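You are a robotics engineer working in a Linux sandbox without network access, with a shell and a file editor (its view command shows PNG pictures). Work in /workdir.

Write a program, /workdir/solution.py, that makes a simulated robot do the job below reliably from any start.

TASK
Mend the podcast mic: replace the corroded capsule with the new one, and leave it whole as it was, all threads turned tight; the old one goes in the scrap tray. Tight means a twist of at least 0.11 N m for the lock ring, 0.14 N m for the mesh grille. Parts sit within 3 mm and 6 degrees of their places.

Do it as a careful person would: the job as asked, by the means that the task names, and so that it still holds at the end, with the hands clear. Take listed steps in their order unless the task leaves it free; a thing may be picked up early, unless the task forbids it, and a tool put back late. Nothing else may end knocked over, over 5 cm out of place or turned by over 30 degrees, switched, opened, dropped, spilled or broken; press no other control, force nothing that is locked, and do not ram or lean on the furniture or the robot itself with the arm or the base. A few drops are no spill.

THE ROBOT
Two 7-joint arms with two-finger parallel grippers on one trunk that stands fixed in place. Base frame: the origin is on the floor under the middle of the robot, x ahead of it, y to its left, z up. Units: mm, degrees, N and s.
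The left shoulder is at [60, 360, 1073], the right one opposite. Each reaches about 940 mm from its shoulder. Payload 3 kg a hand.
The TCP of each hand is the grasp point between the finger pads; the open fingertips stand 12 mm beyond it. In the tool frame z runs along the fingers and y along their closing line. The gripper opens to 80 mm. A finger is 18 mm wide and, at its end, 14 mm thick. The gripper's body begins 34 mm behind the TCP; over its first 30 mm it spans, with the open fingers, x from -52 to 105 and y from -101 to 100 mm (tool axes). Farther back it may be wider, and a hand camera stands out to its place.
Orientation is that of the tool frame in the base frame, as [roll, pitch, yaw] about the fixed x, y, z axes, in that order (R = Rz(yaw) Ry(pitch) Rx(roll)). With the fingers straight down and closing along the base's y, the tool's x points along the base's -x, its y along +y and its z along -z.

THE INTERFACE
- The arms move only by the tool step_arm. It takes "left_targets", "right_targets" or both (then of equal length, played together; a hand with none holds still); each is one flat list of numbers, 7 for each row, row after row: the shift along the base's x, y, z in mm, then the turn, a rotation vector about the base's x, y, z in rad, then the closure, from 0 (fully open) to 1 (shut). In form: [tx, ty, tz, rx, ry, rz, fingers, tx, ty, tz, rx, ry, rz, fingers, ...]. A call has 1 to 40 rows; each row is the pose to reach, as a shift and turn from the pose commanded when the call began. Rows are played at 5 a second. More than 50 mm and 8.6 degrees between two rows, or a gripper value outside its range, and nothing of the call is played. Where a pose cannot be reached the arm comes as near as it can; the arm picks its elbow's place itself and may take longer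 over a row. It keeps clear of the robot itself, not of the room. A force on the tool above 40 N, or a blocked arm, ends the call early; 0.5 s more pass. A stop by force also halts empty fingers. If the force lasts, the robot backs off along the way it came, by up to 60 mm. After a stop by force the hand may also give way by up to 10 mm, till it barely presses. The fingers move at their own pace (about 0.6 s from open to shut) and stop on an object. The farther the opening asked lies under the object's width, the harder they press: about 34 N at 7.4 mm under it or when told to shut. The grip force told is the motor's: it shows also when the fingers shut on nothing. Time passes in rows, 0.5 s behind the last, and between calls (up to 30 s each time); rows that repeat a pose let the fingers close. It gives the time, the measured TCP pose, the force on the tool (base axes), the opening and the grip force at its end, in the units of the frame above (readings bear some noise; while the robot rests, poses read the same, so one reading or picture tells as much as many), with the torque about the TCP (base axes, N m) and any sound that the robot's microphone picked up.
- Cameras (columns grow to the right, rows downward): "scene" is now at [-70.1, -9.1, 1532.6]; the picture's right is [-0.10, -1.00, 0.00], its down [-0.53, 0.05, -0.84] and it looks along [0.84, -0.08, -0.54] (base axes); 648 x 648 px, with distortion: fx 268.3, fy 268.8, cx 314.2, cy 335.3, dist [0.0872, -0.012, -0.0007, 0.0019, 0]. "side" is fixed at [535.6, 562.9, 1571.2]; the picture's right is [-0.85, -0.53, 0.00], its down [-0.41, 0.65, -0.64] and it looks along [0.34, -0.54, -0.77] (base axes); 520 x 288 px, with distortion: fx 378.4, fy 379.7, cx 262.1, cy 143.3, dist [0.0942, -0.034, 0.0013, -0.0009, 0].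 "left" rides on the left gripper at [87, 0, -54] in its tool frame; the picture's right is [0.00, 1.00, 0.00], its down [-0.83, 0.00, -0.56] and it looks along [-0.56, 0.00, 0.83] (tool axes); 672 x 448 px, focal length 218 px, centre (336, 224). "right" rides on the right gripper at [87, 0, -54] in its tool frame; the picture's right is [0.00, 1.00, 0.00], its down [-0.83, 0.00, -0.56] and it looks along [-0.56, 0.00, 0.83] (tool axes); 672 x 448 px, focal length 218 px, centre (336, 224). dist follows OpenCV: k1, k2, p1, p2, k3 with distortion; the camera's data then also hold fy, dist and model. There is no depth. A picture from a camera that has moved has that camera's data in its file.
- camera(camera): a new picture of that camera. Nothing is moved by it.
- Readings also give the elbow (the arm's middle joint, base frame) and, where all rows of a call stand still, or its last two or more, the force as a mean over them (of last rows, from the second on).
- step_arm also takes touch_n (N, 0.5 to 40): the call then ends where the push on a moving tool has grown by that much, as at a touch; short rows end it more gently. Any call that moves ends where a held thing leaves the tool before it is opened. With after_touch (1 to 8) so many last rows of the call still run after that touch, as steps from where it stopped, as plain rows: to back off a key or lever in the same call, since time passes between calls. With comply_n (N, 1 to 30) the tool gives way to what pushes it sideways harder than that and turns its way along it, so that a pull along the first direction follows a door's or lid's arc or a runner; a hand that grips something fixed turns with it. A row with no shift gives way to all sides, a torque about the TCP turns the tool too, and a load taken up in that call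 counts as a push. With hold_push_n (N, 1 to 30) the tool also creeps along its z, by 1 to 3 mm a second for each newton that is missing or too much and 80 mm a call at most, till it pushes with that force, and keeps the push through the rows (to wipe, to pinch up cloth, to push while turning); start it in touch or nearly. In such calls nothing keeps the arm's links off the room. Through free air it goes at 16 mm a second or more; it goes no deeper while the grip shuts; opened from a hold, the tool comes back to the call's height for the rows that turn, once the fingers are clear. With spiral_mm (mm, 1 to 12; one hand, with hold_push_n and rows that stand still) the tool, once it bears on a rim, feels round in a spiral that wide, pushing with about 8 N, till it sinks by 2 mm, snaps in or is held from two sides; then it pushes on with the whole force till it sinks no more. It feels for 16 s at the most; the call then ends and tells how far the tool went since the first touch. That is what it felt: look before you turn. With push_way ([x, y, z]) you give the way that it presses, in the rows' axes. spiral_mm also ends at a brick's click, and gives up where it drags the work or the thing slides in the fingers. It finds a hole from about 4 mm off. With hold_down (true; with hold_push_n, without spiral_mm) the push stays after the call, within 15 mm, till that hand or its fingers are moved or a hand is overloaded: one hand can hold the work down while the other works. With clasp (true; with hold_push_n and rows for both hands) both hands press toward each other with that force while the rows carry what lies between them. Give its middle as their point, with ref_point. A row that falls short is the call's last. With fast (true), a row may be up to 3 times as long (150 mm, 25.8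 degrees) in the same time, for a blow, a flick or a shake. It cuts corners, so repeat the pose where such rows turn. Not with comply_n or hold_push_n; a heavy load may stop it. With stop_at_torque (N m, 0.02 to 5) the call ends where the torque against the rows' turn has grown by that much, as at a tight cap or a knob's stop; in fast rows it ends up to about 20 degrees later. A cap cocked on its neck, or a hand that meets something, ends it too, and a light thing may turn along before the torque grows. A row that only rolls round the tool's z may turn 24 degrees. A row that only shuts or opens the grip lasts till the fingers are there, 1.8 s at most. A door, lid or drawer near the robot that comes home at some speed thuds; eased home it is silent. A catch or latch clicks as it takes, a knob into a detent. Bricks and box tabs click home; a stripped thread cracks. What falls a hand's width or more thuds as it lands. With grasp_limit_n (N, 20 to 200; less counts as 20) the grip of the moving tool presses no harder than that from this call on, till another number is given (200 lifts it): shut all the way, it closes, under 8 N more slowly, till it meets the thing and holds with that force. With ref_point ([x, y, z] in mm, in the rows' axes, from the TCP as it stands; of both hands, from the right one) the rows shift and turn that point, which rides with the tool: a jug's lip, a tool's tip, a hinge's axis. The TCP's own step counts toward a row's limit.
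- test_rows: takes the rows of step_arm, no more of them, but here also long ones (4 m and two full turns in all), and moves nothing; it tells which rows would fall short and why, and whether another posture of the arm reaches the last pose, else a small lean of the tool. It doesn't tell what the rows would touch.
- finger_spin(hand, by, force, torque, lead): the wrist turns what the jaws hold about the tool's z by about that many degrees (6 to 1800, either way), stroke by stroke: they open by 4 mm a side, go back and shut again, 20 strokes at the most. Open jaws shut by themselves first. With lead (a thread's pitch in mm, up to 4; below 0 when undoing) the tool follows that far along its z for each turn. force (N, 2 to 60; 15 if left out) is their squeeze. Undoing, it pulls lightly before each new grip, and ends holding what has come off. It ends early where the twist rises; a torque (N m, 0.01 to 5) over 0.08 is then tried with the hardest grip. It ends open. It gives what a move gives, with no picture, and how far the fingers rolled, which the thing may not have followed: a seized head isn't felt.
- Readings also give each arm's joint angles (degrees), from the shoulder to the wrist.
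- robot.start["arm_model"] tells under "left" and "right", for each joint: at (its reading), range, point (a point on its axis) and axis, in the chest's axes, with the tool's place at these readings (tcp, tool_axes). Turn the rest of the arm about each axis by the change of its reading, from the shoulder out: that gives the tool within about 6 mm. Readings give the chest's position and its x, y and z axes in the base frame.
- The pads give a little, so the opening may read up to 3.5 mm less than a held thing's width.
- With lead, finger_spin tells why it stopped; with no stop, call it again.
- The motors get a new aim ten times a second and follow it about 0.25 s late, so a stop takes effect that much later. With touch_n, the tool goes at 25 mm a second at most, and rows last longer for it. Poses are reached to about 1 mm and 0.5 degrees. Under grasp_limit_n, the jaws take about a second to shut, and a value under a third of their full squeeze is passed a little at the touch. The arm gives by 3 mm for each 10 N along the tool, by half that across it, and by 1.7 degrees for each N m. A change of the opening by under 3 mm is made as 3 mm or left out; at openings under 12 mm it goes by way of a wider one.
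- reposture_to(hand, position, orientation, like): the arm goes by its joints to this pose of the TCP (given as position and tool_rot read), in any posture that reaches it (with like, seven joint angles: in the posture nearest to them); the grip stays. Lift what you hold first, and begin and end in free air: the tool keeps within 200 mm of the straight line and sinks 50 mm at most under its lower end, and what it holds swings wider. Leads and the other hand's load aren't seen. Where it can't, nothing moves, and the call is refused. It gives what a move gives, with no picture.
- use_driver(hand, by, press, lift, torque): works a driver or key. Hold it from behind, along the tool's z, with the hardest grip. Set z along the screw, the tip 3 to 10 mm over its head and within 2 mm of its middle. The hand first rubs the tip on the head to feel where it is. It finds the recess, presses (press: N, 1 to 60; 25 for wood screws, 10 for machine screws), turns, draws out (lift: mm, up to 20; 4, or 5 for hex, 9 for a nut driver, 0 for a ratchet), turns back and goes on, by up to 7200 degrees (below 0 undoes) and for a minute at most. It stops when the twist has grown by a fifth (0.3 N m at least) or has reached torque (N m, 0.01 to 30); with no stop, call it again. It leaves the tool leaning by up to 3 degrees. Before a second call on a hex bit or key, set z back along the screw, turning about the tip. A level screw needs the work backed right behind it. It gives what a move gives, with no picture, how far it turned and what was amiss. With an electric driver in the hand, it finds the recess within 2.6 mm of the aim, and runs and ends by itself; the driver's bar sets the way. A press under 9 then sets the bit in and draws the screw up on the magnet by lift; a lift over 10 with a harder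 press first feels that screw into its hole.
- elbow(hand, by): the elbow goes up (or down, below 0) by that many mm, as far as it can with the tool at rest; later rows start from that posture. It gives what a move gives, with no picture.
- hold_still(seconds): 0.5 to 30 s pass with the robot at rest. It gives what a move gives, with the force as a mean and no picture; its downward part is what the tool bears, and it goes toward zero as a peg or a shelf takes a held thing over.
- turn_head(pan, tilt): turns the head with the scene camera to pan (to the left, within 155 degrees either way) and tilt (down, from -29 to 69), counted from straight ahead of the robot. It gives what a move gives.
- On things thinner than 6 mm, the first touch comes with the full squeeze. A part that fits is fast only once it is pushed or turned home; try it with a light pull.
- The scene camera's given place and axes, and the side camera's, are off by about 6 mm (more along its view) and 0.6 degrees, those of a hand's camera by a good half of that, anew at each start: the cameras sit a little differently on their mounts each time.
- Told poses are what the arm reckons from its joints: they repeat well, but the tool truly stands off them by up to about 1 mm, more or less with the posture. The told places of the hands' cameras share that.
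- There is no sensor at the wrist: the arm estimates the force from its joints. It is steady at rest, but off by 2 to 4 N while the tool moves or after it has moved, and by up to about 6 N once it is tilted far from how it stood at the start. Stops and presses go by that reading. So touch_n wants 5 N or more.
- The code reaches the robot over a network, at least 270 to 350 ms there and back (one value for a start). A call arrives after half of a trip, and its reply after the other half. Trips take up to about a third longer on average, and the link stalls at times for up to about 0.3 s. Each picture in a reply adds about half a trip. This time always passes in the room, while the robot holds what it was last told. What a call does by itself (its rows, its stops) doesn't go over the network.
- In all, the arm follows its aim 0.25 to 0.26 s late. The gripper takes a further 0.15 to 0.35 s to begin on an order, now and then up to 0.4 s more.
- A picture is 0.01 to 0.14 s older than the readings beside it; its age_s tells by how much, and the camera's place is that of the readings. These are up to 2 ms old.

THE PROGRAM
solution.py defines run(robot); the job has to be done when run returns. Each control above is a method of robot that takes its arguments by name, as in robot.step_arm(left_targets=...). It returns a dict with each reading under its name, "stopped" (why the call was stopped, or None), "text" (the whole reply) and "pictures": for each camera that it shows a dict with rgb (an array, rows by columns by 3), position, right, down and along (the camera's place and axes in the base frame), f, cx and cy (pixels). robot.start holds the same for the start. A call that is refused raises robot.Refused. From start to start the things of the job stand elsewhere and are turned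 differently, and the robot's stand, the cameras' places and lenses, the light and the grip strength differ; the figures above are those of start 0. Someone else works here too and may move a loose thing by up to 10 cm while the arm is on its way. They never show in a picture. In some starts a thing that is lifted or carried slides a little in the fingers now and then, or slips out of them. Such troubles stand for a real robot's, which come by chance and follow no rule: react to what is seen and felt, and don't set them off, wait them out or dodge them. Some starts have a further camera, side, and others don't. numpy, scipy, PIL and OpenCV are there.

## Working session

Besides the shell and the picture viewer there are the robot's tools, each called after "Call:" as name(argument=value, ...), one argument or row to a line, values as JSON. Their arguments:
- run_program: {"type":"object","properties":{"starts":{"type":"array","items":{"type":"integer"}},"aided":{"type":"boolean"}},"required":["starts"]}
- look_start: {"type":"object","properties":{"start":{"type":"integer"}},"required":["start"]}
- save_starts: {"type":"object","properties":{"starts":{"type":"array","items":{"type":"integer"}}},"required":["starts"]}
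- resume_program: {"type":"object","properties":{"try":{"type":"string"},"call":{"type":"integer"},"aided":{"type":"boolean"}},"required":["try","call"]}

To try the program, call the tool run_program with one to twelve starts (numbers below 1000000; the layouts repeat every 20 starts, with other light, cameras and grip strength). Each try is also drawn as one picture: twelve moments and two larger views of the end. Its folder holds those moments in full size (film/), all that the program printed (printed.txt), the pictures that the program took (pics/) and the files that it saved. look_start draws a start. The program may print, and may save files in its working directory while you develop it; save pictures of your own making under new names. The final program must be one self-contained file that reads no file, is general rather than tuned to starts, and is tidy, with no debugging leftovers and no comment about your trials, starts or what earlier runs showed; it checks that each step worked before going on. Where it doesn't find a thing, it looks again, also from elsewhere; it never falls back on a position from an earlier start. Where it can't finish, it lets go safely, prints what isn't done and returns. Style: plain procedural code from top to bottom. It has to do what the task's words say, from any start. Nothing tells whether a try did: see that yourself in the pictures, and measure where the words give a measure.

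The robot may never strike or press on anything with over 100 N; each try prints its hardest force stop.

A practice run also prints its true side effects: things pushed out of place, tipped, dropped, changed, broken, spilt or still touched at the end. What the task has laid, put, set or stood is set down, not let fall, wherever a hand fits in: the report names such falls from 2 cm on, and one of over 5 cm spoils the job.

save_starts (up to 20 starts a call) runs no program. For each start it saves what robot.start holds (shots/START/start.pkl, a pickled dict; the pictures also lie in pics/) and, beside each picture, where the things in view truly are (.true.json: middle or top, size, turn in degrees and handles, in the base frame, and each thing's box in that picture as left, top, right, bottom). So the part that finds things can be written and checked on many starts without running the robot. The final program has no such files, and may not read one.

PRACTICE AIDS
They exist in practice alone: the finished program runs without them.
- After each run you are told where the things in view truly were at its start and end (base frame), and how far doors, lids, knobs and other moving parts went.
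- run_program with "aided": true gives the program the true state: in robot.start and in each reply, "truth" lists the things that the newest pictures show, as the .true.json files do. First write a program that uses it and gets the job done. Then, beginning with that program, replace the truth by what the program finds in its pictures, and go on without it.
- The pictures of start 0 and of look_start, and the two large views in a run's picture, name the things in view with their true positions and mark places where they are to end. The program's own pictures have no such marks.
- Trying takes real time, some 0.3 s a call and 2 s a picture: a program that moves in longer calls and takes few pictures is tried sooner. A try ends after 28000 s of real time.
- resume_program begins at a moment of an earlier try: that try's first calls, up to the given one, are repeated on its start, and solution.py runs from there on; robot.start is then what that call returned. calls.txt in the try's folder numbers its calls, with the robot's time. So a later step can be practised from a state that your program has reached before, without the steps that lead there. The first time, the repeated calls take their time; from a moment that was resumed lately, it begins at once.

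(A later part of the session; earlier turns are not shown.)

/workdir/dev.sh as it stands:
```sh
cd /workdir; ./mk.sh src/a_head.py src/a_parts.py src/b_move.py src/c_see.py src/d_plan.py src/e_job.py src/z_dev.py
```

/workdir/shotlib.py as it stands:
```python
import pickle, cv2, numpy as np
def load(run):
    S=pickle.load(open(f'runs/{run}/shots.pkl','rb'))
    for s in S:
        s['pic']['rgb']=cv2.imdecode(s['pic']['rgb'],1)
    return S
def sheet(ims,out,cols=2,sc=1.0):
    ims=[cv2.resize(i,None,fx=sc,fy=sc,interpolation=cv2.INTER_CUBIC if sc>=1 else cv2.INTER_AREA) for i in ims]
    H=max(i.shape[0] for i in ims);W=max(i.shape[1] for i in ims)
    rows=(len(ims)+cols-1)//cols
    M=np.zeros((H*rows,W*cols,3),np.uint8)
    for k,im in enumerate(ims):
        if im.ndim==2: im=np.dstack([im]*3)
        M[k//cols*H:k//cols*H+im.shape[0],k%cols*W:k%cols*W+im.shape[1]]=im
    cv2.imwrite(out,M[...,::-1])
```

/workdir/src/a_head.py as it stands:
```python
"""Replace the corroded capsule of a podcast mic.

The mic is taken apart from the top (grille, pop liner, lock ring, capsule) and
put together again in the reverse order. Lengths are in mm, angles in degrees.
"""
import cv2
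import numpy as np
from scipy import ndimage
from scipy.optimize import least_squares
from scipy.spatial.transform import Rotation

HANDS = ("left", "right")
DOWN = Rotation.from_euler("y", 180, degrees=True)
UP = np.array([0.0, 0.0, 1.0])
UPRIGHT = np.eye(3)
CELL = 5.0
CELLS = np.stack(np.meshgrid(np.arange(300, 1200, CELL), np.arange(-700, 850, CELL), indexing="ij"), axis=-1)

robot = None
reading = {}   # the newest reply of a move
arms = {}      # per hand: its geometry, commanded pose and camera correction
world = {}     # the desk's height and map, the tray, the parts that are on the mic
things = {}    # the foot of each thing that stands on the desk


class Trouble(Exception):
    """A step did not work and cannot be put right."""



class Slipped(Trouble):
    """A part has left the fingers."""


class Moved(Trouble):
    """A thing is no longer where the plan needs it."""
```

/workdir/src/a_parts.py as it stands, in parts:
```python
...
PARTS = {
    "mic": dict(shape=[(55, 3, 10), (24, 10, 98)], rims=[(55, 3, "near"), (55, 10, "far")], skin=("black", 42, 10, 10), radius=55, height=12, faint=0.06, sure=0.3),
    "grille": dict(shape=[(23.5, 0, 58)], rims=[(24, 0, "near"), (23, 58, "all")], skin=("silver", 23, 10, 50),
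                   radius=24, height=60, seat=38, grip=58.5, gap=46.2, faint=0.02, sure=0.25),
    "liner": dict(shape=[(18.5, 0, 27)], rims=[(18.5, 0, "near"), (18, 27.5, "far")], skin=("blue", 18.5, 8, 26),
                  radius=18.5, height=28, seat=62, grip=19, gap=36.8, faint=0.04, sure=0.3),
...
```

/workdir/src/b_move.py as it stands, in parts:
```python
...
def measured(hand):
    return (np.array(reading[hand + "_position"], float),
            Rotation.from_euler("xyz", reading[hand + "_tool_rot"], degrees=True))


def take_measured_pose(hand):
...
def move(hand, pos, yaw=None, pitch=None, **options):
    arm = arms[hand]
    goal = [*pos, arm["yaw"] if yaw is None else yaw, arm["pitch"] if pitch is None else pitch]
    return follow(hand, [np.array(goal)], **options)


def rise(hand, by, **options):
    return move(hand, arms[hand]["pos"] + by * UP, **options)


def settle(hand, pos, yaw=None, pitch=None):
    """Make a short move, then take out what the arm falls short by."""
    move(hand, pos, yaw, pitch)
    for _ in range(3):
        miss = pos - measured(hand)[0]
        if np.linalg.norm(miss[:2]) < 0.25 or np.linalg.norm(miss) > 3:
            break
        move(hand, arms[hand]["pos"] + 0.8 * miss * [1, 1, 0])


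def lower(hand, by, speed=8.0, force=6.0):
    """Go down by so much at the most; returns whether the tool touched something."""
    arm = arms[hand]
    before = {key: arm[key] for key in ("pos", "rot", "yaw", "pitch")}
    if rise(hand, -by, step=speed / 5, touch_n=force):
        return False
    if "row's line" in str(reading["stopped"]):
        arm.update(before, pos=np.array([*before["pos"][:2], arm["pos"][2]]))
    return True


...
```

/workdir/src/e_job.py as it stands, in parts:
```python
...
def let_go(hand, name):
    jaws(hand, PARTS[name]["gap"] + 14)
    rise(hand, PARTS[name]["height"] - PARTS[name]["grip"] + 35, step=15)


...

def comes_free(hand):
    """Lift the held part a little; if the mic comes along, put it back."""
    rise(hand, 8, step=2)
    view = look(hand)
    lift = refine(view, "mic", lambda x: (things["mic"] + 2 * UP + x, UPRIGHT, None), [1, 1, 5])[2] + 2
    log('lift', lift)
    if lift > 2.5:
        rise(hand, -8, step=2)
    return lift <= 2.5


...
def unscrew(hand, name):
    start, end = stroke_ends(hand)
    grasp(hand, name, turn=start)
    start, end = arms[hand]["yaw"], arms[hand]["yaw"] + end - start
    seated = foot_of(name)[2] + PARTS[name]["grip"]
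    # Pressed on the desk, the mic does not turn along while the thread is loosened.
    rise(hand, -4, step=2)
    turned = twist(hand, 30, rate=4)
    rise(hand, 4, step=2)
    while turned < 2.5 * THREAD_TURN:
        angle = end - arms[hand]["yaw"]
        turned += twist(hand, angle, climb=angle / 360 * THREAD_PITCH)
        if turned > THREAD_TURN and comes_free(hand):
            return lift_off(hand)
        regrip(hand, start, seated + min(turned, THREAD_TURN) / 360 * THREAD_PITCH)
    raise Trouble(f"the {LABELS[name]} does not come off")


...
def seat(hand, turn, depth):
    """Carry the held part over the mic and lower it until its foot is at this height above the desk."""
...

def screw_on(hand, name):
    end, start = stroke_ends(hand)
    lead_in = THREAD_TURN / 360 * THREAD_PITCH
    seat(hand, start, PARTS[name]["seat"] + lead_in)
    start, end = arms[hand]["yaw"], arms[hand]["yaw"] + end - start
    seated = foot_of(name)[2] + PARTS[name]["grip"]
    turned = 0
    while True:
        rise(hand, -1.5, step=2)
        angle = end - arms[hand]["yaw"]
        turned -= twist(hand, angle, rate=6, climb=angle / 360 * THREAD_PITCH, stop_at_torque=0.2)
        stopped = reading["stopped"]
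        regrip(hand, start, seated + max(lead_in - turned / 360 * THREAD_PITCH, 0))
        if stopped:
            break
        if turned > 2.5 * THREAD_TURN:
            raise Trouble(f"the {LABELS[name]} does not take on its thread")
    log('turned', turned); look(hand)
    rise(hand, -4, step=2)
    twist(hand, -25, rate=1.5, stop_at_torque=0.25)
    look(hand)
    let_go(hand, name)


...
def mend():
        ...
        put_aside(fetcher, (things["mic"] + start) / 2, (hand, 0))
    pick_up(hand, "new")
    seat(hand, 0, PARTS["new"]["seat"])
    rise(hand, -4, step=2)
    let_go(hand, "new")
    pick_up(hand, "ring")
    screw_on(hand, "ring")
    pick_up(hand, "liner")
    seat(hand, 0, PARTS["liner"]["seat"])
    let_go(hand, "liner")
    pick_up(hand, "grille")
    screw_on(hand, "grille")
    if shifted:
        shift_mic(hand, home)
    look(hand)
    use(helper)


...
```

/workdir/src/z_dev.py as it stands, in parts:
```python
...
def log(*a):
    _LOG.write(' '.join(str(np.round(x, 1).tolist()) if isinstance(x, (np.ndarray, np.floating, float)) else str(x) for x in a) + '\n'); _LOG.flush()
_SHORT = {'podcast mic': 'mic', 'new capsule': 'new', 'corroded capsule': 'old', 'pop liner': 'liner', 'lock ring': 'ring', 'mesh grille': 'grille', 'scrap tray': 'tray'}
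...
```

```bash
cd /workdir; cut -c1-215 runs/020_start3/log.txt | sed 's/, /,/g'
```

```text
#1 1.6 survey l [599.8,226.9,979.9] [179.8,15.0,179.9] F [-1.2,-0.8,0.9] Mz 0.0 gap 80.0 0.0 j 10 134 21  
#2 3.3 survey r [600.1,-133.1,980.3] [180.0,15.3,-180.0] F [-0.8,0.1,0.7] Mz 0.0 gap 80.0 0.0 j 5 127 33  
#3 cam0 l survey 
#4 cam1 r survey 
   loc new 450 [769.0,182.9,728.0] score 0.44 err [9.0,0.9]
#5 11.0 travel<use r [599.9,-132.8,980.1] [-180.0,15.1,-179.9] F [-1.3,0.0,0.5] Mz 0.1 gap 80.0 0.0 j 5 127 33  
#6 15.8 travel<use r [469.6,-400.3,1021.3] [-179.9,2.0,-180.0] F [-0.2,1.8,0.6] Mz 0.2 gap 80.0 0.1 j -10 149 -2  
#7 17.2 travel<use r [449.8,-440.1,1027.7] [180.0,0.0,-180.0] F [-0.3,1.0,0.0] Mz 0.1 gap 80.0 0.1 j -13 149 -6  
#8 19.3 travel<feel_desk l [654.9,174.9,773.2] [180.0,0.0,147.6] F [0.3,-0.9,0.4] Mz 0.1 gap 80.0 0.0 j 11 108 -5  
#9 20.7 jaws<feel_desk l [654.4,175.4,772.8] [180.0,0.1,147.8] F [0.4,-0.5,-0.2] Mz 0.1 gap 19.9 0.0 j 11 109 -5  
#10 23.8 rise<lower<feel_desk l [655.1,174.5,753.0] [180.0,0.1,147.8] F [0.5,-0.6,1.4] Mz -0.0 gap 19.9 0.1 j 11 107 -5 {'touch_n': 6.0} ["STOP 11 (left hand): the force on the tool changed by as much as was a
#11 25.0 rise<feel_desk l [655.0,174.9,792.3] [180.0,0.1,147.8] F [0.2,-0.1,-0.1] Mz -0.0 gap 19.9 0.0 j 12 109 -6  
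#12 26.6 jaws<calibrate l [654.6,175.0,793.6] [180.0,0.1,147.8] F [0.1,-0.4,-0.2] Mz -0.0 gap 80.0 0.0 j 12 109 -6  
#13 27.7 travel<calibrate l [654.5,175.1,812.0] [180.0,0.1,147.8] F [-0.2,-0.5,-0.5] Mz -0.0 gap 80.0 0.1 j 13 110 -6  
#14 30.7 travel<calibrate l [686.0,39.6,931.4] [-180.0,-0.1,152.8] F [1.4,0.5,0.6] Mz -0.0 gap 80.0 0.0 j 14 88 5  
#15 cam2 l calibrate 
   loc mic 25 [679.4,39.3,741.0] score 0.59 err [1.4,1.3]
#16 36.1 travel<calibrate l [686.2,38.9,895.9] [-179.9,0.2,9.1] F [-1.0,-0.2,1.6] Mz -0.0 gap 80.0 0.1 j 37 87 -127  
#17 37.5 travel<calibrate l [686.2,39.0,890.8] [179.8,0.0,-12.4] F [-1.0,-0.1,1.6] Mz -0.0 gap 80.0 0.0 j 40 87 -147  
#18 cam3 l calibrate 
   loc mic 25 [676.5,35.4,741.0] score 0.51 err [-1.5,-2.6]
#19 43.1 travel<calibrate l [686.1,39.1,897.0] [179.9,-0.1,132.1] F [-0.2,-0.2,0.3] Mz -0.1 gap 80.0 0.0 j 16 88 -13  
#20 46.7 travel<calibrate l [686.0,39.0,900.8] [179.9,-0.2,-127.2] F [-0.8,0.7,0.9] Mz 0.1 gap 80.0 0.1 j -1 89 79  
#21 cam4 l calibrate 
   loc mic 25 [676.0,39.5,741.0] score 0.47 err [-2.0,1.5]
#22 52.0 travel<calibrate l [685.4,39.3,875.9] [-179.9,-0.3,92.6] F [-0.4,0.9,0.5] Mz -0.1 gap 80.0 0.0 j 24 88 -48  
#23 cam5 l calibrate 
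   loc mic 25 [680.4,41.2,741.0] score 0.50 err [2.4,3.2]
   loc mic 4 [677.6,37.4,741.0] score 0.68 err [-0.4,-0.6]
   loc mic 4 [677.5,37.5,741.0] score 0.74 err [-0.5,-0.5]
   loc mic 4 [677.4,37.3,741.0] score 0.70 err [-0.6,-0.7]
   loc mic 4 [677.6,37.4,741.0] score 0.72 err [-0.4,-0.6]
#24 56.6 travel<grasp<unscrew l [677.4,37.4,874.5] [-179.9,-0.2,-12.8] F [-0.8,-0.2,0.0] Mz -0.1 gap 80.0 0.0 j 41 90 -145  
#25 57.9 jaws<grasp<unscrew l [677.4,37.5,874.6] [-179.9,-0.2,-12.6] F [-0.7,0.1,0.0] Mz -0.1 gap 72.0 0.1 j 41 89 -145  
#26 cam6 l find<grasp 
   loc mic 10 [677.5,37.8,741.0] score 0.73 err [-0.5,-0.2]
#27 59.5 grasp<unscrew l [677.4,37.5,874.6] [-179.9,-0.2,-12.6] F [-0.7,0.1,0.3] Mz -0.1 gap 72.0 0.1 j 41 89 -145  
#28 62.0 rise<lower<grasp l [677.4,38.3,837.2] [-179.9,-0.2,-12.6] F [-0.2,0.7,1.5] Mz 0.0 gap 72.0 0.2 j 39 89 -144 {'touch_n': 10} 
#29 cam7 l grasp<unscrew 
   loc mic 6 [677.6,37.6,741.0] score 0.73 err [-0.4,-0.4]
#30 63.6 settle<grasp<unscrew l [677.3,38.3,837.4] [-179.9,-0.2,-12.6] F [-0.3,0.5,1.2] Mz 0.0 gap 72.0 0.0 j 39 89 -144  
#31 64.6 settle<grasp<unscrew l [677.4,37.2,837.3] [-179.9,-0.2,-12.6] F [-0.6,0.9,1.3] Mz 0.0 gap 72.0 0.2 j 39 89 -144  
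#32 65.6 settle<grasp<unscrew l [678.1,36.9,837.2] [-179.9,-0.2,-12.6] F [-0.4,0.4,1.3] Mz 0.0 gap 72.0 0.1 j 39 89 -144  
#33 66.7 settle<grasp<unscrew l [678.3,37.1,837.3] [-179.9,-0.2,-12.6] F [-0.4,0.6,1.3] Mz 0.1 gap 72.0 0.0 j 39 89 -144  
#34 68.7 jaws<grasp<unscrew l [678.7,37.7,837.7] [-179.9,0.0,-12.6] F [3.8,-0.1,0.8] Mz 0.1 gap 47.1 27.0 j 39 89 -144 {'grasp_limit_n': 30.0} 
#35 70.1 rise<unscrew l [678.7,37.7,837.7] [-179.9,-0.1,-12.6] F [1.1,1.9,7.5] Mz 0.1 gap 47.1 27.1 j 39 89 -144  
#36 72.5 twist<unscrew l [678.6,37.9,837.7] [-180.0,-0.2,17.3] F [1.1,0.9,8.4] Mz 0.0 gap 47.1 27.2 j 34 89 -117  
#37 73.9 rise<unscrew l [678.6,37.9,837.7] [-180.0,-0.2,17.3] F [4.1,-1.0,1.0] Mz 0.0 gap 47.1 27.1 j 34 89 -117  
#38 76.8 twist<unscrew l [677.9,37.4,838.0] [-179.8,-0.2,-132.6] F [-0.5,-2.1,0.5] Mz 0.1 gap 47.1 27.2 j -2 91 73  
#39 78.2 jaws<regrip<unscrew l [677.8,37.5,837.9] [-179.8,-0.2,-132.7] F [-0.5,-1.1,0.5] Mz 0.1 gap 62.1 0.1 j -2 91 73  
#40 81.3 twist<regrip<unscrew l [678.2,37.8,838.2] [-179.8,-0.3,-13.0] F [-1.2,-0.3,0.5] Mz -0.0 gap 62.1 0.0 j 40 89 -144  
#41 82.3 settle<regrip<unscrew l [678.0,37.5,838.3] [-179.9,-0.2,-12.5] F [-0.7,-0.4,0.2] Mz -0.0 gap 62.1 0.0 j 40 89 -143  
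#42 83.4 settle<regrip<unscrew l [678.0,37.5,838.2] [-179.9,-0.2,-12.5] F [-0.6,-0.5,0.2] Mz -0.0 gap 62.1 0.0 j 40 89 -143  
#43 84.4 settle<regrip<unscrew l [677.0,37.6,838.3] [-179.9,-0.2,-12.5] F [-0.4,0.2,0.6] Mz -0.0 gap 62.1 0.1 j 40 89 -143  
#44 85.4 settle<regrip<unscrew l [678.0,37.6,838.4] [-179.9,-0.2,-12.5] F [-0.5,0.0,0.5] Mz -0.0 gap 62.1 0.1 j 40 89 -143  
#45 87.1 jaws<regrip<unscrew l [678.0,38.0,838.3] [-179.9,-0.2,-12.5] F [-0.4,-0.2,0.5] Mz -0.0 gap 47.1 27.3 j 40 89 -143 {'grasp_limit_n': 30.0} 
#46 90.1 twist<unscrew l [678.1,37.9,838.6] [-179.8,0.1,-132.0] F [3.1,-2.5,0.4] Mz 0.1 gap 47.1 27.5 j -3 91 73  
#47 91.4 jaws<regrip<unscrew l [677.3,38.0,838.7] [-179.9,-0.1,-132.5] F [0.5,-1.2,1.3] Mz 0.0 gap 62.1 0.1 j -2 91 73  
#48 94.4 twist<regrip<unscrew l [677.8,36.7,839.5] [-180.0,-0.1,-13.1] F [-0.5,0.0,0.0] Mz 0.0 gap 62.1 0.1 j 40 89 -144  
#49 95.5 settle<regrip<unscrew l [677.7,36.8,839.0] [180.0,-0.1,-12.7] F [-0.3,-0.2,0.3] Mz 0.0 gap 62.1 0.1 j 39 89 -144  
#50 96.5 settle<regrip<unscrew l [677.6,38.0,839.0] [180.0,-0.1,-12.7] F [-0.7,-0.4,0.5] Mz 0.0 gap 62.1 0.1 j 39 89 -144  
#51 97.5 settle<regrip<unscrew l [677.6,38.0,839.1] [180.0,-0.1,-12.7] F [-0.8,-0.1,0.5] Mz 0.0 gap 62.1 0.0 j 39 89 -144  
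#52 98.6 settle<regrip<unscrew l [677.7,37.1,839.2] [180.0,-0.1,-12.7] F [-0.5,0.0,0.7] Mz 0.0 gap 62.1 0.2 j 39 89 -144  
#53 100.4 jaws<regrip<unscrew l [678.1,38.1,839.1] [180.0,-0.1,-12.6] F [-1.3,2.5,1.4] Mz -0.0 gap 47.1 27.4 j 39 89 -144 {'grasp_limit_n': 30.0} 
#54 103.5 twist<unscrew l [678.3,38.1,839.4] [-179.9,0.0,-132.3] F [2.9,1.2,0.7] Mz 0.0 gap 47.1 27.7 j -3 91 73  
#55 104.9 jaws<regrip<unscrew l [677.2,37.1,839.4] [-179.9,0.0,-132.7] F [-0.2,0.1,1.0] Mz 0.1 gap 62.1 0.0 j -3 91 73  
#56 107.9 twist<regrip<unscrew l [678.4,37.1,840.5] [-179.9,0.1,-12.8] F [-1.7,-1.0,1.1] Mz -0.0 gap 62.1 0.1 j 39 88 -144  
#57 109.0 settle<regrip<unscrew l [677.5,37.0,839.8] [-179.9,0.1,-12.7] F [-0.7,-0.9,0.6] Mz -0.0 gap 62.1 0.0 j 39 89 -144  
#58 110.0 settle<regrip<unscrew l [677.5,37.0,839.9] [-179.9,0.1,-12.7] F [-0.8,-0.8,0.6] Mz -0.0 gap 62.1 0.0 j 39 89 -144  
#59 111.0 settle<regrip<unscrew l [677.4,38.0,839.9] [-179.9,0.1,-12.7] F [-0.8,-1.0,0.9] Mz -0.0 gap 62.1 0.1 j 39 89 -144  
#60 112.0 settle<regrip<unscrew l [677.5,38.0,839.9] [-179.9,0.1,-12.7] F [-0.8,-1.1,0.6] Mz 0.0 gap 62.1 0.1 j 39 89 -144  
#61 113.9 jaws<regrip<unscrew l [677.4,38.0,839.8] [-179.9,0.2,-12.7] F [-4.5,0.3,1.1] Mz -0.0 gap 47.1 27.7 j 39 89 -144 {'grasp_limit_n': 30.0} 
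#62 116.9 twist<unscrew l [678.7,38.3,840.3] [-179.8,-0.1,-132.2] F [2.2,-0.2,0.8] Mz -0.1 gap 47.1 27.2 j -2 91 73  
#63 118.3 jaws<regrip<unscrew l [677.9,37.5,840.4] [-179.8,-0.1,-132.8] F [0.2,-0.8,0.4] Mz -0.1 gap 62.1 0.1 j -2 91 73  
#64 121.4 twist<regrip<unscrew l [678.8,37.6,840.3] [179.9,-0.3,-12.9] F [-0.5,-0.5,0.6] Mz 0.1 gap 62.1 0.0 j 40 89 -144  
#65 122.5 settle<regrip<unscrew l [677.8,37.6,840.5] [179.9,-0.2,-12.4] F [-0.3,-0.8,0.5] Mz 0.1 gap 62.1 0.0 j 40 89 -143  
#66 124.3 jaws<regrip<unscrew l [677.8,37.7,840.5] [179.9,-0.2,-12.4] F [-1.1,2.0,1.1] Mz 0.1 gap 47.1 27.2 j 40 89 -143 {'grasp_limit_n': 30.0} 
#67 127.4 twist<unscrew l [677.6,37.7,840.8] [-179.9,0.0,-132.5] F [0.8,0.1,0.7] Mz -0.1 gap 47.1 27.2 j -3 91 73  
#68 129.2 rise<comes_free<unscrew l [677.4,37.6,848.8] [180.0,0.0,-132.7] F [-0.8,0.0,0.4] Mz -0.2 gap 47.1 27.1 j -2 91 73  
#69 cam8 l comes_free<unscrew 
lift -0.2
#70 132.4 rise<lift_off<unscrew l [677.3,37.4,899.8] [180.0,0.0,-132.7] F [-0.8,0.1,0.9] Mz 0.1 gap 47.1 27.4 j -3 91 73  
#71 133.5 travel<set_down<put_aside l [677.4,37.5,902.4] [180.0,0.0,-132.7] F [-1.1,0.2,0.3] Mz 0.1 gap 47.1 27.1 j -3 91 73  
#72 136.9 travel<set_down<put_aside l [634.7,-95.8,810.9] [-179.7,0.1,141.8] F [-0.6,-0.9,1.3] Mz -0.1 gap 47.1 26.9 j 12 78 6  
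#73 cam9 l set_down<put_aside {'grille': [634,-95,781,-34,0]}
   inhand grille [-1.3,1.1,-0.2,-0.1] [633.8,-95.1,753.5] [634.0,-95.0,751.0,0]
#74 140.5 rise<lower<set_down l [635.1,-95.0,799.3] [-179.9,-0.1,141.6] F [-0.1,-0.6,1.3] Mz -0.0 gap 47.1 27.4 j 12 77 6 {'touch_n': 6.0} ["STOP 11 (left hand): the force on the tool changed by as much as was
#75 141.9 jaws<let_go<set_down l [635.1,-95.1,799.3] [-179.9,-0.1,141.6] F [-0.1,-0.8,1.5] Mz -0.0 gap 60.0 0.1 j 12 77 6  
#76 143.3 rise<let_go<set_down l [634.7,-95.2,835.8] [-179.9,-0.1,141.6] F [0.5,-1.0,0.3] Mz 0.1 gap 60.0 0.0 j 12 78 6  
#77 cam10 l find<put_aside 
   loc grille 10 [633.9,-95.2,741.0] score 0.52 err [-0.1,-0.2]
#78 145.0 travel<grasp<pull_off l [634.7,-95.5,837.8] [-179.9,-0.1,141.6] F [0.4,-1.2,0.7] Mz 0.1 gap 60.0 0.0 j 12 78 6  
#79 147.8 travel<grasp<pull_off l [677.2,37.2,867.5] [179.8,0.1,152.4] F [-0.1,-1.3,0.8] Mz -0.1 gap 60.0 0.0 j 10 91 5  
#80 149.4 jaws<grasp<pull_off l [677.4,37.1,867.6] [179.7,0.1,152.4] F [0.0,-1.3,0.5] Mz -0.1 gap 63.1 0.0 j 10 91 5  
#81 cam11 l find<grasp 
   loc mic 10 [677.4,37.6,741.0] score 0.75 err [-0.6,-0.4]
#82 151.0 grasp<pull_off l [677.4,37.1,867.6] [179.7,0.1,152.4] F [-0.1,-1.2,0.3] Mz -0.1 gap 63.1 0.0 j 10 91 5  
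#83 153.9 rise<lower<grasp l [677.6,36.9,822.3] [179.8,0.1,152.4] F [-0.7,-0.7,0.5] Mz 0.1 gap 63.1 0.0 j 9 90 5 {'touch_n': 10} 
#84 cam12 l grasp<pull_off 
   loc mic 6 [677.3,37.7,741.0] score 0.75 err [-0.7,-0.3]
#85 155.5 settle<grasp<pull_off l [677.4,36.8,822.1] [179.8,0.1,152.4] F [-0.8,-0.6,0.5] Mz 0.1 gap 63.1 0.0 j 9 90 5  
#86 156.5 settle<grasp<pull_off l [677.3,38.1,822.2] [179.8,0.1,152.4] F [-0.8,-0.7,0.7] Mz 0.1 gap 63.1 0.0 j 9 91 5  
#87 157.5 settle<grasp<pull_off l [677.3,38.0,822.2] [179.8,0.1,152.4] F [-0.7,-0.7,0.7] Mz 0.1 gap 63.1 0.0 j 9 91 5  
#88 158.6 settle<grasp<pull_off l [677.3,38.0,822.2] [179.8,0.1,152.4] F [-0.6,-0.8,0.4] Mz 0.1 gap 63.1 0.1 j 9 91 5  
#89 160.6 jaws<grasp<pull_off l [677.4,38.0,822.2] [179.7,0.0,152.4] F [-1.2,1.8,1.1] Mz 0.0 gap 36.5 28.2 j 9 90 5 {'grasp_limit_n': 30.0} 
#90 162.4 rise<comes_free<pull_off l [677.1,37.5,826.4] [-179.9,-0.4,152.4] F [-2.1,-0.1,-10.1] Mz 0.0 gap 36.5 27.8 j 9 90 5  
#91 cam13 l comes_free<pull_off {'mic': [680,37,771,-69,4],'ring': [678,37,799,-69,4]}
lift 5.0
#92 164.9 rise<comes_free<pull_off l [678.1,37.3,822.8] [-179.9,0.1,152.4] F [2.2,-0.6,1.9] Mz 0.1 gap 36.9 29.0 j 9 90 5  
TROUBLE the pop liner is stuck
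#93 cam14 l  
#94 166.8 rise l [677.1,37.7,891.0] [-179.8,-0.1,152.4] F [-0.4,0.0,0.8] Mz 0.1 gap 36.9 29.1 j 10 91 4  
#95 cam15 l  {'liner': [678,37,886,-70,2],'old': [681,37,803,-69,0]}
```

```bash
cd /workdir; cat runs/012_start3/log.txt 2>/dev/null | cut -c1-170 | sed -n 1,45p | grep -v "grille\|new caps\|lock ring\|corroded"; python3 -c "
from shotlib import *
S=load('020_start3')
sheet([S[k]['pic']['rgb'][::-1,::-1][40:330,200:470] for k in (12,13,14,15)],'pics/a.png',4,1.2)"
```

```text
[128.7] go [640. 230. 900.] l p=[640.4, 229.6, 900.8] F=[0.1, -1.3, -0.3] M=[0.19, -0.01, -0.18] gap=80.0 g=0.1 []
[130.6] go [678.  38. 900.] l p=[678.4, 38.5, 899.9] F=[-0.6, 0.7, 1.0] M=[-0.03, 0.0, -0.06] gap=80.0 g=0.1 []
     pop liner [678.0, 38.0, 816.0] [37.0, 37.0, 28.0] -69.0 0 [802.0, 830.0]
[132.5] go [678.  38. 820.] l p=[677.4, 38.2, 819.9] F=[-0.2, -0.6, 1.1] M=[0.13, -0.11, 0.05] gap=80.0 g=0.1 []
     pop liner [678.0, 38.0, 816.0] [37.0, 37.0, 28.0] -69.0 0 [802.0, 830.0]
[136.0] go [677.4  38.2 819.9] l p=[677.2, 38.2, 820.1] F=[-0.2, -0.5, 1.2] M=[0.12, -0.11, 0.08] gap=42.0 g=0.0 []
[137.9] go [677.2  38.2 820.1] l p=[677.2, 38.2, 820.1] F=[-0.2, -0.6, 1.3] M=[0.13, -0.11, 0.09] gap=38.0 g=0.1 []
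[139.3] go [677.2  38.2 820.1] l p=[677.2, 38.2, 820.1] F=[-0.3, -0.5, 1.5] M=[0.11, -0.12, 0.06] gap=36.7 g=20.2 []
[140.8] go [677.2  38.2 820.1] l p=[677.2, 38.2, 820.1] F=[-0.3, -0.4, 1.4] M=[0.08, -0.14, 0.08] gap=36.7 g=19.2 []
     pop liner [678.0, 38.0, 816.0] [37.0, 37.0, 28.0] -69.0 0 [802.0, 830.0]
[143.3] go [678.  38. 826.] l p=[678.2, 37.7, 825.8] F=[-0.2, -0.8, 0.7] M=[0.13, -0.04, 0.06] gap=36.9 g=21.0 []
     pop liner [679.0, 38.0, 822.0] [37.0, 37.0, 28.0] -69.0 0 [808.0, 836.0]
[145.6] go [678.  38. 870.] l p=[677.8, 38.3, 869.5] F=[-1.0, -1.1, 0.0] M=[0.27, -0.1, -0.08] gap=36.9 g=20.3 []
     pop liner [679.0, 38.0, 866.0] [37.0, 37.0, 28.0] -69.0 0 [852.0, 880.0]
[147.5] go [640. -80. 870.] l p=[653.7, -37.2, 870.0] F=[-1.0, -0.6, 0.6] M=[0.1, -0.08, -0.05] gap=36.9 g=20.7 ['left hand out of reach, approached as far as the arm can
[148.5] go [640. -80. 765.] l p=[653.7, -37.3, 869.2] F=[-0.6, -1.0, 1.1] M=[0.14, -0.05, -0.03] gap=36.9 g=20.6 ['left hand out of reach, approached as far as the arm ca
[149.6] go [640. -80. 754.] l p=[653.7, -37.3, 869.4] F=[-0.7, -1.0, 1.1] M=[0.12, -0.07, -0.04] gap=36.9 g=20.6 ['left hand out of reach, approached as far as the arm ca
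     pop liner [654.0, -37.0, 866.0] [37.0, 37.0, 28.0] -69.0 0 [851.0, 880.0]
[151.9] go [653.7 -37.3 869.4] l p=[653.7, -37.3, 869.4] F=[-0.8, -0.9, 1.1] M=[0.12, -0.06, -0.05] gap=80.0 g=0.0 ['heard: thud']
     pop liner [655.0, -37.0, 754.0] [37.0, 37.0, 28.0] -68.0 0 [740.0, 768.0]
[153.5] go [640. -80. 870.] l p=[653.7, -37.3, 869.4] F=[-0.6, -0.8, 1.0] M=[0.12, -0.06, -0.03] gap=80.0 g=0.1 ['left hand out of reach, approached as far as the arm can
[154.7] go [678.  38. 870.] l p=[677.7, 37.3, 868.7] F=[0.2, -1.5, 1.4] M=[0.19, 0.07, -0.09] gap=80.0 g=0.1 []
[156.4] go [678.  38. 820.] l p=[678.4, 38.3, 821.5] F=[0.0, -0.5, 1.3] M=[0.04, -0.09, -0.07] gap=80.0 g=0.1 []
[157.9] go [678.  38. 803.] l p=[678.4, 38.3, 802.2] F=[1.0, 0.0, 0.4] M=[0.09, 0.06, -0.01] gap=80.0 g=0.0 []
```

View /workdir/pics/a.png

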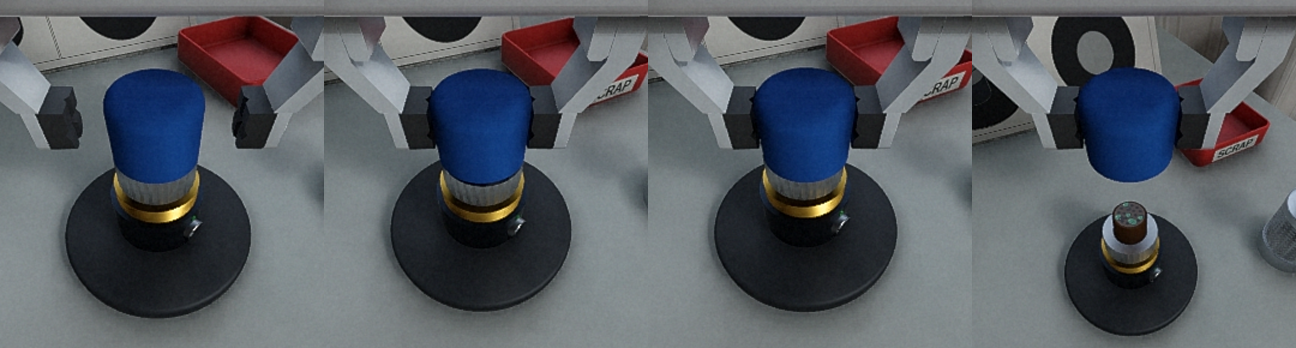

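```bash
cd /workdir; cat > src/x_exp.py <<'E'

def tr(h='left', *names):
    r = robot.camera(camera=h)
    log('      ', [(_SHORT[t['name']], t['centre'], t['yaw'], t['tilt']) for t in r['truth'] if _SHORT.get(t['name']) in names])
def resume(r):
    global robot
    robot = r
    reading.update(r.start)
    st = _pickle.load(open('/workdir/shots/0/start.pkl', 'rb')) if False else None
    for hand, s in zip(HANDS, (1, -1)):
        arms[hand] = dict(shoulder=np.array([60., 360 * s, 1073]), drop=207., offset=88., span=719., sense=s, roll=np.sort(s * np.array([-209., 119])), yaw=0.0, opening=80.0, held=None, lens=np.zeros(6), calibrated=True)
        take_measured_pose(hand)
E
cat > src/x1.py <<'E'

def run(r):
    resume(r); h='left'
    arms[h]['opening']=0
    for i in range(9):
        rise(h, 1); tr(h,'mic','liner','old')
E
./mk.sh src/a_head.py src/a_parts.py src/b_move.py src/c_see.py src/d_plan.py src/e_job.py src/x_exp.py src/x1.py src/z_dev.py; sed -n 86,92p runs/020_start3/calls.txt | cut -c1-200
```

```text
86 156.5 s step_arm
87 157.5 s step_arm
88 158.6 s step_arm
89 160.6 s step_arm
90 162.4 s step_arm
91 162.8 s camera
92 164.9 s step_arm
```

Call:
resume_program(
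  try="020_start3",
  call=89,
  aided=true,
)

```text
start 3: the program ran to its end; ended at 175 s after 18 calls; force stops 0; side effects: pod liner is still touched; picture: runs/021_start3/film.png
truly, at the start (base frame, mm): podcast mic middle [678.0, 38.0, 768.0], turned -70.0 degrees; new capsule middle [760.0, 182.0, 757.0], turned 155.0 degrees; pop liner middle [678.0, 38.0, 816.0], turned -70.0 degrees; lock ring middle [678.0, 38.0, 795.0], turned -70.0 degrees; mesh grille middle [678.0, 38.0, 808.0], turned -70.0 degrees; pod scrap top [810.0, -130.0, 744.0], turned -90.0 degrees; scrap tray middle [810.0, -130.0, 754.0], turned -90.0 degrees; cream keycap middle [675.0, 410.0, 746.0], turned -90.0 degrees; pink keycap middle [700.0, 362.0, 746.0], turned -90.0 degrees; pink keycap middle [725.0, 410.0, 746.0], turned -90.0 degrees; cream keycap middle [750.0, 362.0, 746.0], turned -90.0 degrees; black knob middle [670.0, 515.0, 748.0], turned -90.0 degrees; cream keycap middle [775.0, 410.0, 746.0], turned -90.0 degrees; cream keycap middle [800.0, 362.0, 746.0], turned -90.0 degrees
truly, at the end (base frame, mm): podcast mic middle [678.0, 38.0, 768.0], turned -70.0 degrees; new capsule middle [760.0, 182.0, 757.0], turned 155.0 degrees; pop liner middle [677.0, 38.0, 825.0], turned -70.0 degrees; lock ring middle [678.0, 38.0, 795.0], turned -70.0 degrees; mesh grille middle [634.0, -95.0, 770.0], turned -35.0 degrees; corroded capsule middle [678.0, 38.0, 803.0], turned -70.0 degrees; pod scrap top [810.0, -130.0, 744.0], turned -90.0 degrees; scrap tray middle [810.0, -130.0, 754.0], turned -90.0 degrees; microphone leaflet middle [1000.0, 79.0, 873.0], turned -94.0 degrees; pink keycap middle [700.0, 362.0, 746.0], turned -90.0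 degrees; cream keycap middle [750.0, 362.0, 746.0], turned -90.0 degrees; cream keycap middle [800.0, 362.0, 746.0], turned -90.0 degrees; cream keycap middle [675.0, 410.0, 746.0], turned -90.0 degrees; pink keycap middle [725.0, 410.0, 746.0], turned -90.0 degrees; cream keycap middle [775.0, 410.0, 746.0], turned -90.0 degrees; teal keycap middle [825.0, 410.0, 746.0], turned -90.0 degrees
```

```bash
cd /workdir; cat > L <<'E'
#!/bin/bash
# L run [from] [to]
d=$(ls -d /workdir/runs/$1* | tail -1); sed -n "${2:-1},${3:-9999}p" $d/log.txt | sed 's/, /,/g' | cut -c1-${W:-200}
E
chmod +x L; ./L 021 | grep -v cam
```

```text
#1 161.7 rise l [677.6,37.9,822.3] [179.9,0.1,152.4] F [-0.7,2.0,0.4] Mz 0.1 gap 36.5 27.5 j 9 91 5  
       [('mic',[678.0,38.0,768.0],-70.0,0),('liner',[678.0,38.0,816.0],-70.0,0)]
#3 163.2 rise l [677.6,37.9,822.3] [-179.9,0.1,152.5] F [-0.1,1.5,-1.6] Mz 0.1 gap 36.5 28.1 j 9 91 5  
       [('mic',[678.0,38.0,768.0],-70.0,0),('liner',[678.0,38.0,816.0],-70.0,0)]
#5 164.9 rise l [677.7,37.8,822.5] [-179.8,0.0,152.4] F [1.3,-0.3,-4.4] Mz 0.1 gap 36.5 27.7 j 9 90 5  
       [('mic',[678.0,38.0,768.0],-70.0,0),('liner',[678.0,37.0,820.0],-70.0,1)]
#7 166.4 rise l [676.9,37.7,826.5] [-179.8,0.1,152.4] F [-0.9,-0.4,0.3] Mz 0.1 gap 36.5 28.1 j 9 91 5  
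       [('mic',[678.0,38.0,768.0],-70.0,0),('liner',[677.0,37.0,820.0],-70.0,1)]
#9 168.0 rise l [677.1,37.5,827.5] [-179.8,0.1,152.4] F [-1.0,-0.4,0.5] Mz 0.0 gap 36.9 28.7 j 9 91 5  
       [('mic',[678.0,38.0,768.0],-70.0,0),('liner',[677.0,37.0,821.0],-70.0,1)]
#11 169.5 rise l [677.2,37.5,828.3] [-179.8,0.1,152.4] F [-1.4,-0.1,0.2] Mz 0.0 gap 36.9 29.2 j 9 91 5  
       [('mic',[678.0,38.0,768.0],-70.0,0),('liner',[677.0,37.0,822.0],-70.0,1)]
#13 171.1 rise l [677.0,37.7,829.3] [-179.8,0.1,152.4] F [-1.0,-0.2,0.0] Mz 0.0 gap 36.9 29.0 j 9 91 5  
       [('mic',[678.0,38.0,768.0],-70.0,0),('liner',[677.0,37.0,823.0],-70.0,1)]
#15 172.6 rise l [677.2,37.7,830.2] [-179.8,0.1,152.4] F [-1.1,0.0,-0.2] Mz 0.0 gap 36.9 29.4 j 9 91 5  
       [('mic',[678.0,38.0,768.0],-70.0,0),('liner',[677.0,38.0,824.0],-70.0,1)]
#17 174.2 rise l [677.2,37.5,831.2] [-179.8,0.1,152.4] F [-1.1,0.3,-0.2] Mz -0.0 gap 36.9 29.2 j 9 91 5  
       [('mic',[678.0,38.0,768.0],-70.0,0),('liner',[677.0,38.0,825.0],-70.0,1)]
```

```bash
cd /workdir; cat > src/x1.py <<'E'

def run(r):
    resume(r); h='left'
    arms[h]['opening']=0
    z0=arms[h]['pos'][2]
    def hs(s):
        reading.update(robot.hold_still(seconds=s)); log('    hold', reading['left_position'], reading['left_ft_force'], reading['left_moment'])
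    for k,(by,step) in enumerate(((2,1),(3,1),(4,1),(8,2),(8,2),(8,8))):
        rise(h, by, step=step); hs(0.5); hs(2); tr(h,'mic','liner','old')
        move(h,[*arms[h]['pos'][:2],z0],step=1); rise(h,-4,step=1); tr(h,'mic','liner'); rise(h,4)
E
cat > exp.sh <<'E'
cd /workdir; ./mk.sh src/a_head.py src/a_parts.py src/b_move.py src/c_see.py src/d_plan.py src/e_job.py src/x_exp.py src/x1.py src/z_dev.py
E
chmod +x exp.sh; ./exp.sh
```

```text
(no output)
```

Call:
resume_program(
  try="020_start3",
  call=89,
  aided=true,
)

```text
start 3: the program ran to its end; ended at 232 s after 48 calls; force stops 0; side effects: pod liner is still touched; picture: runs/022_start3/film.png
truly, at the start (base frame, mm): podcast mic middle [678.0, 38.0, 768.0], turned -70.0 degrees; new capsule middle [760.0, 182.0, 757.0], turned 155.0 degrees; pop liner middle [678.0, 38.0, 816.0], turned -70.0 degrees; lock ring middle [678.0, 38.0, 795.0], turned -70.0 degrees; mesh grille middle [678.0, 38.0, 808.0], turned -70.0 degrees; pod scrap top [810.0, -130.0, 744.0], turned -90.0 degrees; scrap tray middle [810.0, -130.0, 754.0], turned -90.0 degrees; cream keycap middle [675.0, 410.0, 746.0], turned -90.0 degrees; pink keycap middle [700.0, 362.0, 746.0], turned -90.0 degrees; pink keycap middle [725.0, 410.0, 746.0], turned -90.0 degrees; cream keycap middle [750.0, 362.0, 746.0], turned -90.0 degrees; black knob middle [670.0, 515.0, 748.0], turned -90.0 degrees; cream keycap middle [775.0, 410.0, 746.0], turned -90.0 degrees; cream keycap middle [800.0, 362.0, 746.0], turned -90.0 degrees
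truly, at the end (base frame, mm): podcast mic middle [677.0, 39.0, 768.0], turned -69.0 degrees; new capsule middle [760.0, 182.0, 757.0], turned 155.0 degrees; pop liner middle [677.0, 38.0, 816.0], turned -71.0 degrees; lock ring middle [677.0, 39.0, 795.0], turned -69.0 degrees; mesh grille middle [634.0, -95.0, 770.0], turned -35.0 degrees; pod scrap top [810.0, -130.0, 744.0], turned -90.0 degrees; scrap tray middle [810.0, -130.0, 754.0], turned -90.0 degrees; microphone leaflet middle [1000.0, 79.0, 873.0], turned -94.0 degrees; pink keycap middle [700.0, 362.0, 746.0], turned -90.0 degrees; cream keycap middle [750.0, 362.0, 746.0], turned -90.0 degrees; cream keycap middle [800.0, 362.0, 746.0], turned -90.0 degrees; cream keycap middle [675.0, 410.0, 746.0], turned -90.0 degrees; pink keycap middle [725.0, 410.0, 746.0], turned -90.0 degrees; cream keycap middle [775.0, 410.0, 746.0], turned -90.0 degrees; teal keycap middle [825.0, 410.0, 746.0], turned -90.0 degrees
```

```bash
cd /workdir; W=90 ./L 022 | grep -v "cam\|hs r"
```

```text
#1 162.1 rise l [677.6,37.9,822.3] [180.0,0.0,152.4] F [0.2,1.6,-3.6] Mz 0.1 gap 36.5 27.5
    hold [677.7,37.9,822.4] [0.1,1.6,-3.6] [0.07,0.02,0.09]
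    hold [677.0,37.4,824.2] [-0.5,-0.8,-0.1] [0.11,0.05,0.01]
       [('mic',[678.0,38.0,768.0],-70.0,0),('liner',[677.0,37.0,818.0],-70.0,1)]
#5 168.2  l [677.2,37.2,822.4] [-179.6,0.0,152.5] F [-0.4,-0.7,1.1] Mz -0.0 gap 36.5 27.5 
#6 170.0 rise l [677.2,37.1,822.3] [-179.8,0.1,152.5] F [-3.8,1.4,8.1] Mz 0.0 gap 36.5 28.
       [('mic',[678.0,38.0,768.0],-70.0,0),('liner',[677.0,37.0,816.0],-70.0,1)]
#8 171.5 rise l [677.3,37.2,822.3] [-179.6,0.0,152.5] F [-0.3,-0.6,0.7] Mz 0.0 gap 36.5 27
#9 173.2 rise l [677.2,37.3,822.5] [-179.4,-0.2,152.4] F [1.0,-1.3,-7.2] Mz -0.0 gap 36.5 
    hold [677.1,37.6,824.9] [0.1,-0.9,0.2] [0.12,0.12,-0.06]
    hold [677.1,37.6,824.9] [-0.3,-1.0,0.2] [0.12,0.07,-0.07]
       [('mic',[678.0,38.0,768.0],-70.0,0),('liner',[677.0,37.0,819.0],-70.0,1)]
#13 179.5  l [677.2,37.2,822.3] [-179.6,0.0,152.4] F [0.0,-0.9,1.1] Mz 0.0 gap 36.9 29.4 j
#14 181.4 rise l [677.4,37.1,822.2] [-179.8,0.1,152.7] F [-3.4,0.8,8.4] Mz 0.1 gap 36.7 29
       [('mic',[678.0,38.0,768.0],-70.0,0),('liner',[678.0,37.0,816.0],-70.0,0)]
#16 182.9 rise l [677.4,37.1,822.3] [-179.6,0.0,152.6] F [-0.2,-1.1,1.0] Mz 0.1 gap 36.7 2
#17 184.7 rise l [677.8,37.3,825.7] [-179.6,-0.1,152.4] F [-0.6,-0.8,0.2] Mz -0.1 gap 36.7
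    hold [677.9,37.3,825.8] [-0.6,-1.0,0.2] [0.13,0.04,-0.11]
    hold [677.9,37.3,825.8] [-0.7,-0.9,0.3] [0.12,0.04,-0.11]
       [('mic',[678.0,38.0,768.0],-70.0,0),('liner',[678.0,37.0,820.0],-70.0,1)]
#21 191.3  l [677.7,37.2,822.3] [-179.6,-0.1,152.4] F [-0.8,-1.3,0.6] Mz -0.0 gap 36.7 28.
#22 193.1 rise l [677.8,37.1,822.2] [-179.9,0.2,152.5] F [-1.2,0.0,7.3] Mz -0.0 gap 36.7 2
       [('mic',[678.0,38.0,768.0],-70.0,0),('liner',[678.0,37.0,816.0],-70.0,0)]
#24 194.7 rise l [677.4,37.1,822.3] [-179.6,0.0,152.4] F [1.2,-1.9,0.6] Mz -0.0 gap 36.7 2
#25 196.5 rise l [677.3,37.7,829.7] [-179.6,-0.1,152.4] F [-1.9,-1.5,0.5] Mz -0.1 gap 36.7
    hold [677.3,37.8,829.6] [-1.9,-1.6,0.7] [0.15,-0.15,-0.1]
    hold [677.3,37.7,829.6] [-2.1,-1.6,0.4] [0.14,-0.19,-0.1]
       [('mic',[677.0,39.0,768.0],-69.0,0),('liner',[677.0,38.0,824.0],-70.0,1)]
#29 203.9  l [677.5,37.7,822.4] [-179.6,-0.1,152.4] F [-1.6,-1.7,0.6] Mz -0.0 gap 36.7 29.
#30 205.7 rise l [677.8,37.4,822.3] [-179.8,0.1,152.5] F [-4.4,0.2,8.4] Mz 0.0 gap 36.7 29
       [('mic',[677.0,39.0,768.0],-69.0,0),('liner',[678.0,37.0,816.0],-70.0,0)]
#32 207.3 rise l [677.2,37.4,822.4] [-179.6,-0.1,152.4] F [-1.4,-1.4,1.3] Mz 0.0 gap 36.7 
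#33 209.1 rise l [677.3,37.8,829.8] [-179.6,-0.1,152.4] F [-1.3,-1.1,-0.5] Mz -0.1 gap 36.
    hold [677.3,37.7,829.8] [-1.2,-1.1,-0.4] [0.14,-0.18,-0.13]
    hold [677.3,37.7,829.8] [-1.3,-1.0,-0.5] [0.13,-0.17,-0.12]
       [('mic',[677.0,39.0,768.0],-69.0,0),('liner',[678.0,38.0,824.0],-70.0,1)]
#37 216.4  l [677.6,37.7,822.2] [-179.6,0.0,152.4] F [-0.8,-0.4,0.9] Mz 0.0 gap 36.7 29.2 
#38 218.2 rise l [677.8,37.5,822.1] [-179.8,0.1,152.5] F [-3.9,1.1,8.0] Mz 0.0 gap 36.7 28
       [('mic',[677.0,39.0,768.0],-69.0,0),('liner',[678.0,38.0,816.0],-70.0,0)]
#40 219.8 rise l [677.1,37.5,822.2] [-179.6,-0.1,152.4] F [-1.2,-0.9,1.0] Mz 0.0 gap 36.7 
#41 221.0 rise l [677.3,38.2,830.0] [-179.6,-0.1,152.4] F [-1.0,-1.3,-0.8] Mz -0.1 gap 36.
    hold [677.3,38.1,830.0] [-1.3,-1.3,-0.8] [0.07,-0.21,-0.07]
    hold [677.3,38.1,830.0] [-1.1,-1.4,-0.6] [0.11,-0.19,-0.06]
       [('mic',[677.0,39.0,768.0],-69.0,0),('liner',[678.0,38.0,824.0],-71.0,1)]
#45 228.3  l [677.6,37.8,822.3] [-179.6,-0.1,152.4] F [-1.8,-1.1,0.5] Mz -0.0 gap 36.7 29.
#46 230.2 rise l [678.0,37.6,822.0] [-179.8,0.2,152.5] F [-2.0,0.0,7.4] Mz -0.0 gap 36.7 2
       [('mic',[677.0,39.0,768.0],-69.0,0),('liner',[678.0,38.0,816.0],-71.0,0)]
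#48 231.7 rise l [676.7,37.8,822.2] [-179.6,-0.1,152.4] F [-1.6,-1.4,1.3] Mz -0.1 gap 36.7
```

```bash
cd /workdir; python3 - <<'E'
s=open('src/b_move.py').read()
i=s.index('def settle('); j=s.index('def lower(')
s=s[:i]+'''def settle(hand, pos, yaw=None, pitch=None):
    """Make a short move, then take out what the arm falls short by."""
    move(hand, pos, yaw, pitch)
    miss = (pos - measured(hand)[0]) * [1, 1, 0]
    if 0.7 < np.linalg.norm(miss) < 3:
        move(hand, arms[hand]["pos"] + 0.7 * miss)


'''+s[j:]
open('src/b_move.py','w').write(s)
s=open('src/e_job.py').read()
s=s.replace('''def comes_free(hand):
    """Lift the held part a little; if the mic comes along, put it back."""
    rise(hand, 8, step=2)
''','''def comes_free(hand):
    """Ease the held part up a little; if the mic comes along, put it back."""
    start, aim = measured(hand)[0][2], arms[hand]["pos"]
    for _ in range(8):
        rise(hand, 1, step=0.3)
        if measured(hand)[0][2] > start + 1.5:
            break
    move(hand, aim + 8 * UP, step=1)
''')
s=s.replace('''    rise(hand, -4, step=2)
    let_go(hand, "new")''','''    press_home(hand)''').replace('''    seat(hand, 0, PARTS["liner"]["seat"])
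    let_go(hand, "liner")''','''    seat(hand, 0, PARTS["liner"]["seat"])
    press_home(hand)''').replace('''def screw_on(''','''def press_home(hand):
    rise(hand, -8, step=1)
    rise(hand, 8, step=2)
    rise(hand, 1.5, step=2)
    rise(hand, -1.5, step=2)
    rise(hand, -8, step=1)
    rise(hand, 8, step=2)
    let_go(hand, arms[hand]["held"])


def screw_on(''')
open('src/e_job.py','w').write(s)
E
./dev.sh
```

```text
(no output)
```

Call:
run_program(
  starts=[3],
  aided=true,
)

```text
start 3: the program ran to its end; ended at 356 s after 190 calls; force stops 0; side effects: none; picture: runs/023_start3/film.png
truly, at the start (base frame, mm): podcast mic middle [678.0, 38.0, 768.0], turned -70.0 degrees; new capsule middle [760.0, 182.0, 757.0], turned 155.0 degrees; pop liner middle [678.0, 38.0, 816.0], turned -70.0 degrees; lock ring middle [678.0, 38.0, 795.0], turned -70.0 degrees; mesh grille middle [678.0, 38.0, 808.0], turned -70.0 degrees; pod scrap top [810.0, -130.0, 744.0], turned -90.0 degrees; scrap tray middle [810.0, -130.0, 754.0], turned -90.0 degrees; cream keycap middle [675.0, 410.0, 746.0], turned -90.0 degrees; pink keycap middle [700.0, 362.0, 746.0], turned -90.0 degrees; pink keycap middle [725.0, 410.0, 746.0], turned -90.0 degrees; cream keycap middle [750.0, 362.0, 746.0], turned -90.0 degrees; black knob middle [670.0, 515.0, 748.0], turned -90.0 degrees; cream keycap middle [775.0, 410.0, 746.0], turned -90.0 degrees; cream keycap middle [800.0, 362.0, 746.0], turned -90.0 degrees
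truly, at the end (base frame, mm): podcast mic middle [678.0, 39.0, 768.0], turned -69.0 degrees; new capsule middle [760.0, 182.0, 757.0], turned 155.0 degrees; pop liner middle [645.0, 175.0, 754.0], turned -74.0 degrees; lock ring middle [785.0, 105.0, 747.0], turned -11.0 degrees; mesh grille middle [634.0, -94.0, 770.0], turned -34.0 degrees; corroded capsule middle [653.0, -169.0, 757.0], turned -133.0 degrees; pod scrap top [810.0, -130.0, 744.0], turned -90.0 degrees; scrap tray middle [810.0, -130.0, 754.0], turned -90.0 degrees; cream keycap middle [675.0, 410.0, 746.0], turned -90.0 degrees; black knob middle [670.0, 515.0, 748.0], turned -90.0 degrees; black knob middle [670.0, 570.0, 748.0], turned -90.0 degrees; pink keycap middle [700.0, 362.0, 746.0], turned -90.0 degrees; microphone leaflet middle [1000.0, 79.0, 873.0], turned -94.0 degrees; pink keycap middle [725.0, 410.0, 746.0], turned -90.0 degrees; cream keycap middle [750.0, 362.0, 746.0], turned -90.0 degrees; cream keycap middle [775.0, 410.0, 746.0], turned -90.0 degrees
Not done: the corroded capsule slipped out of the fingers
```

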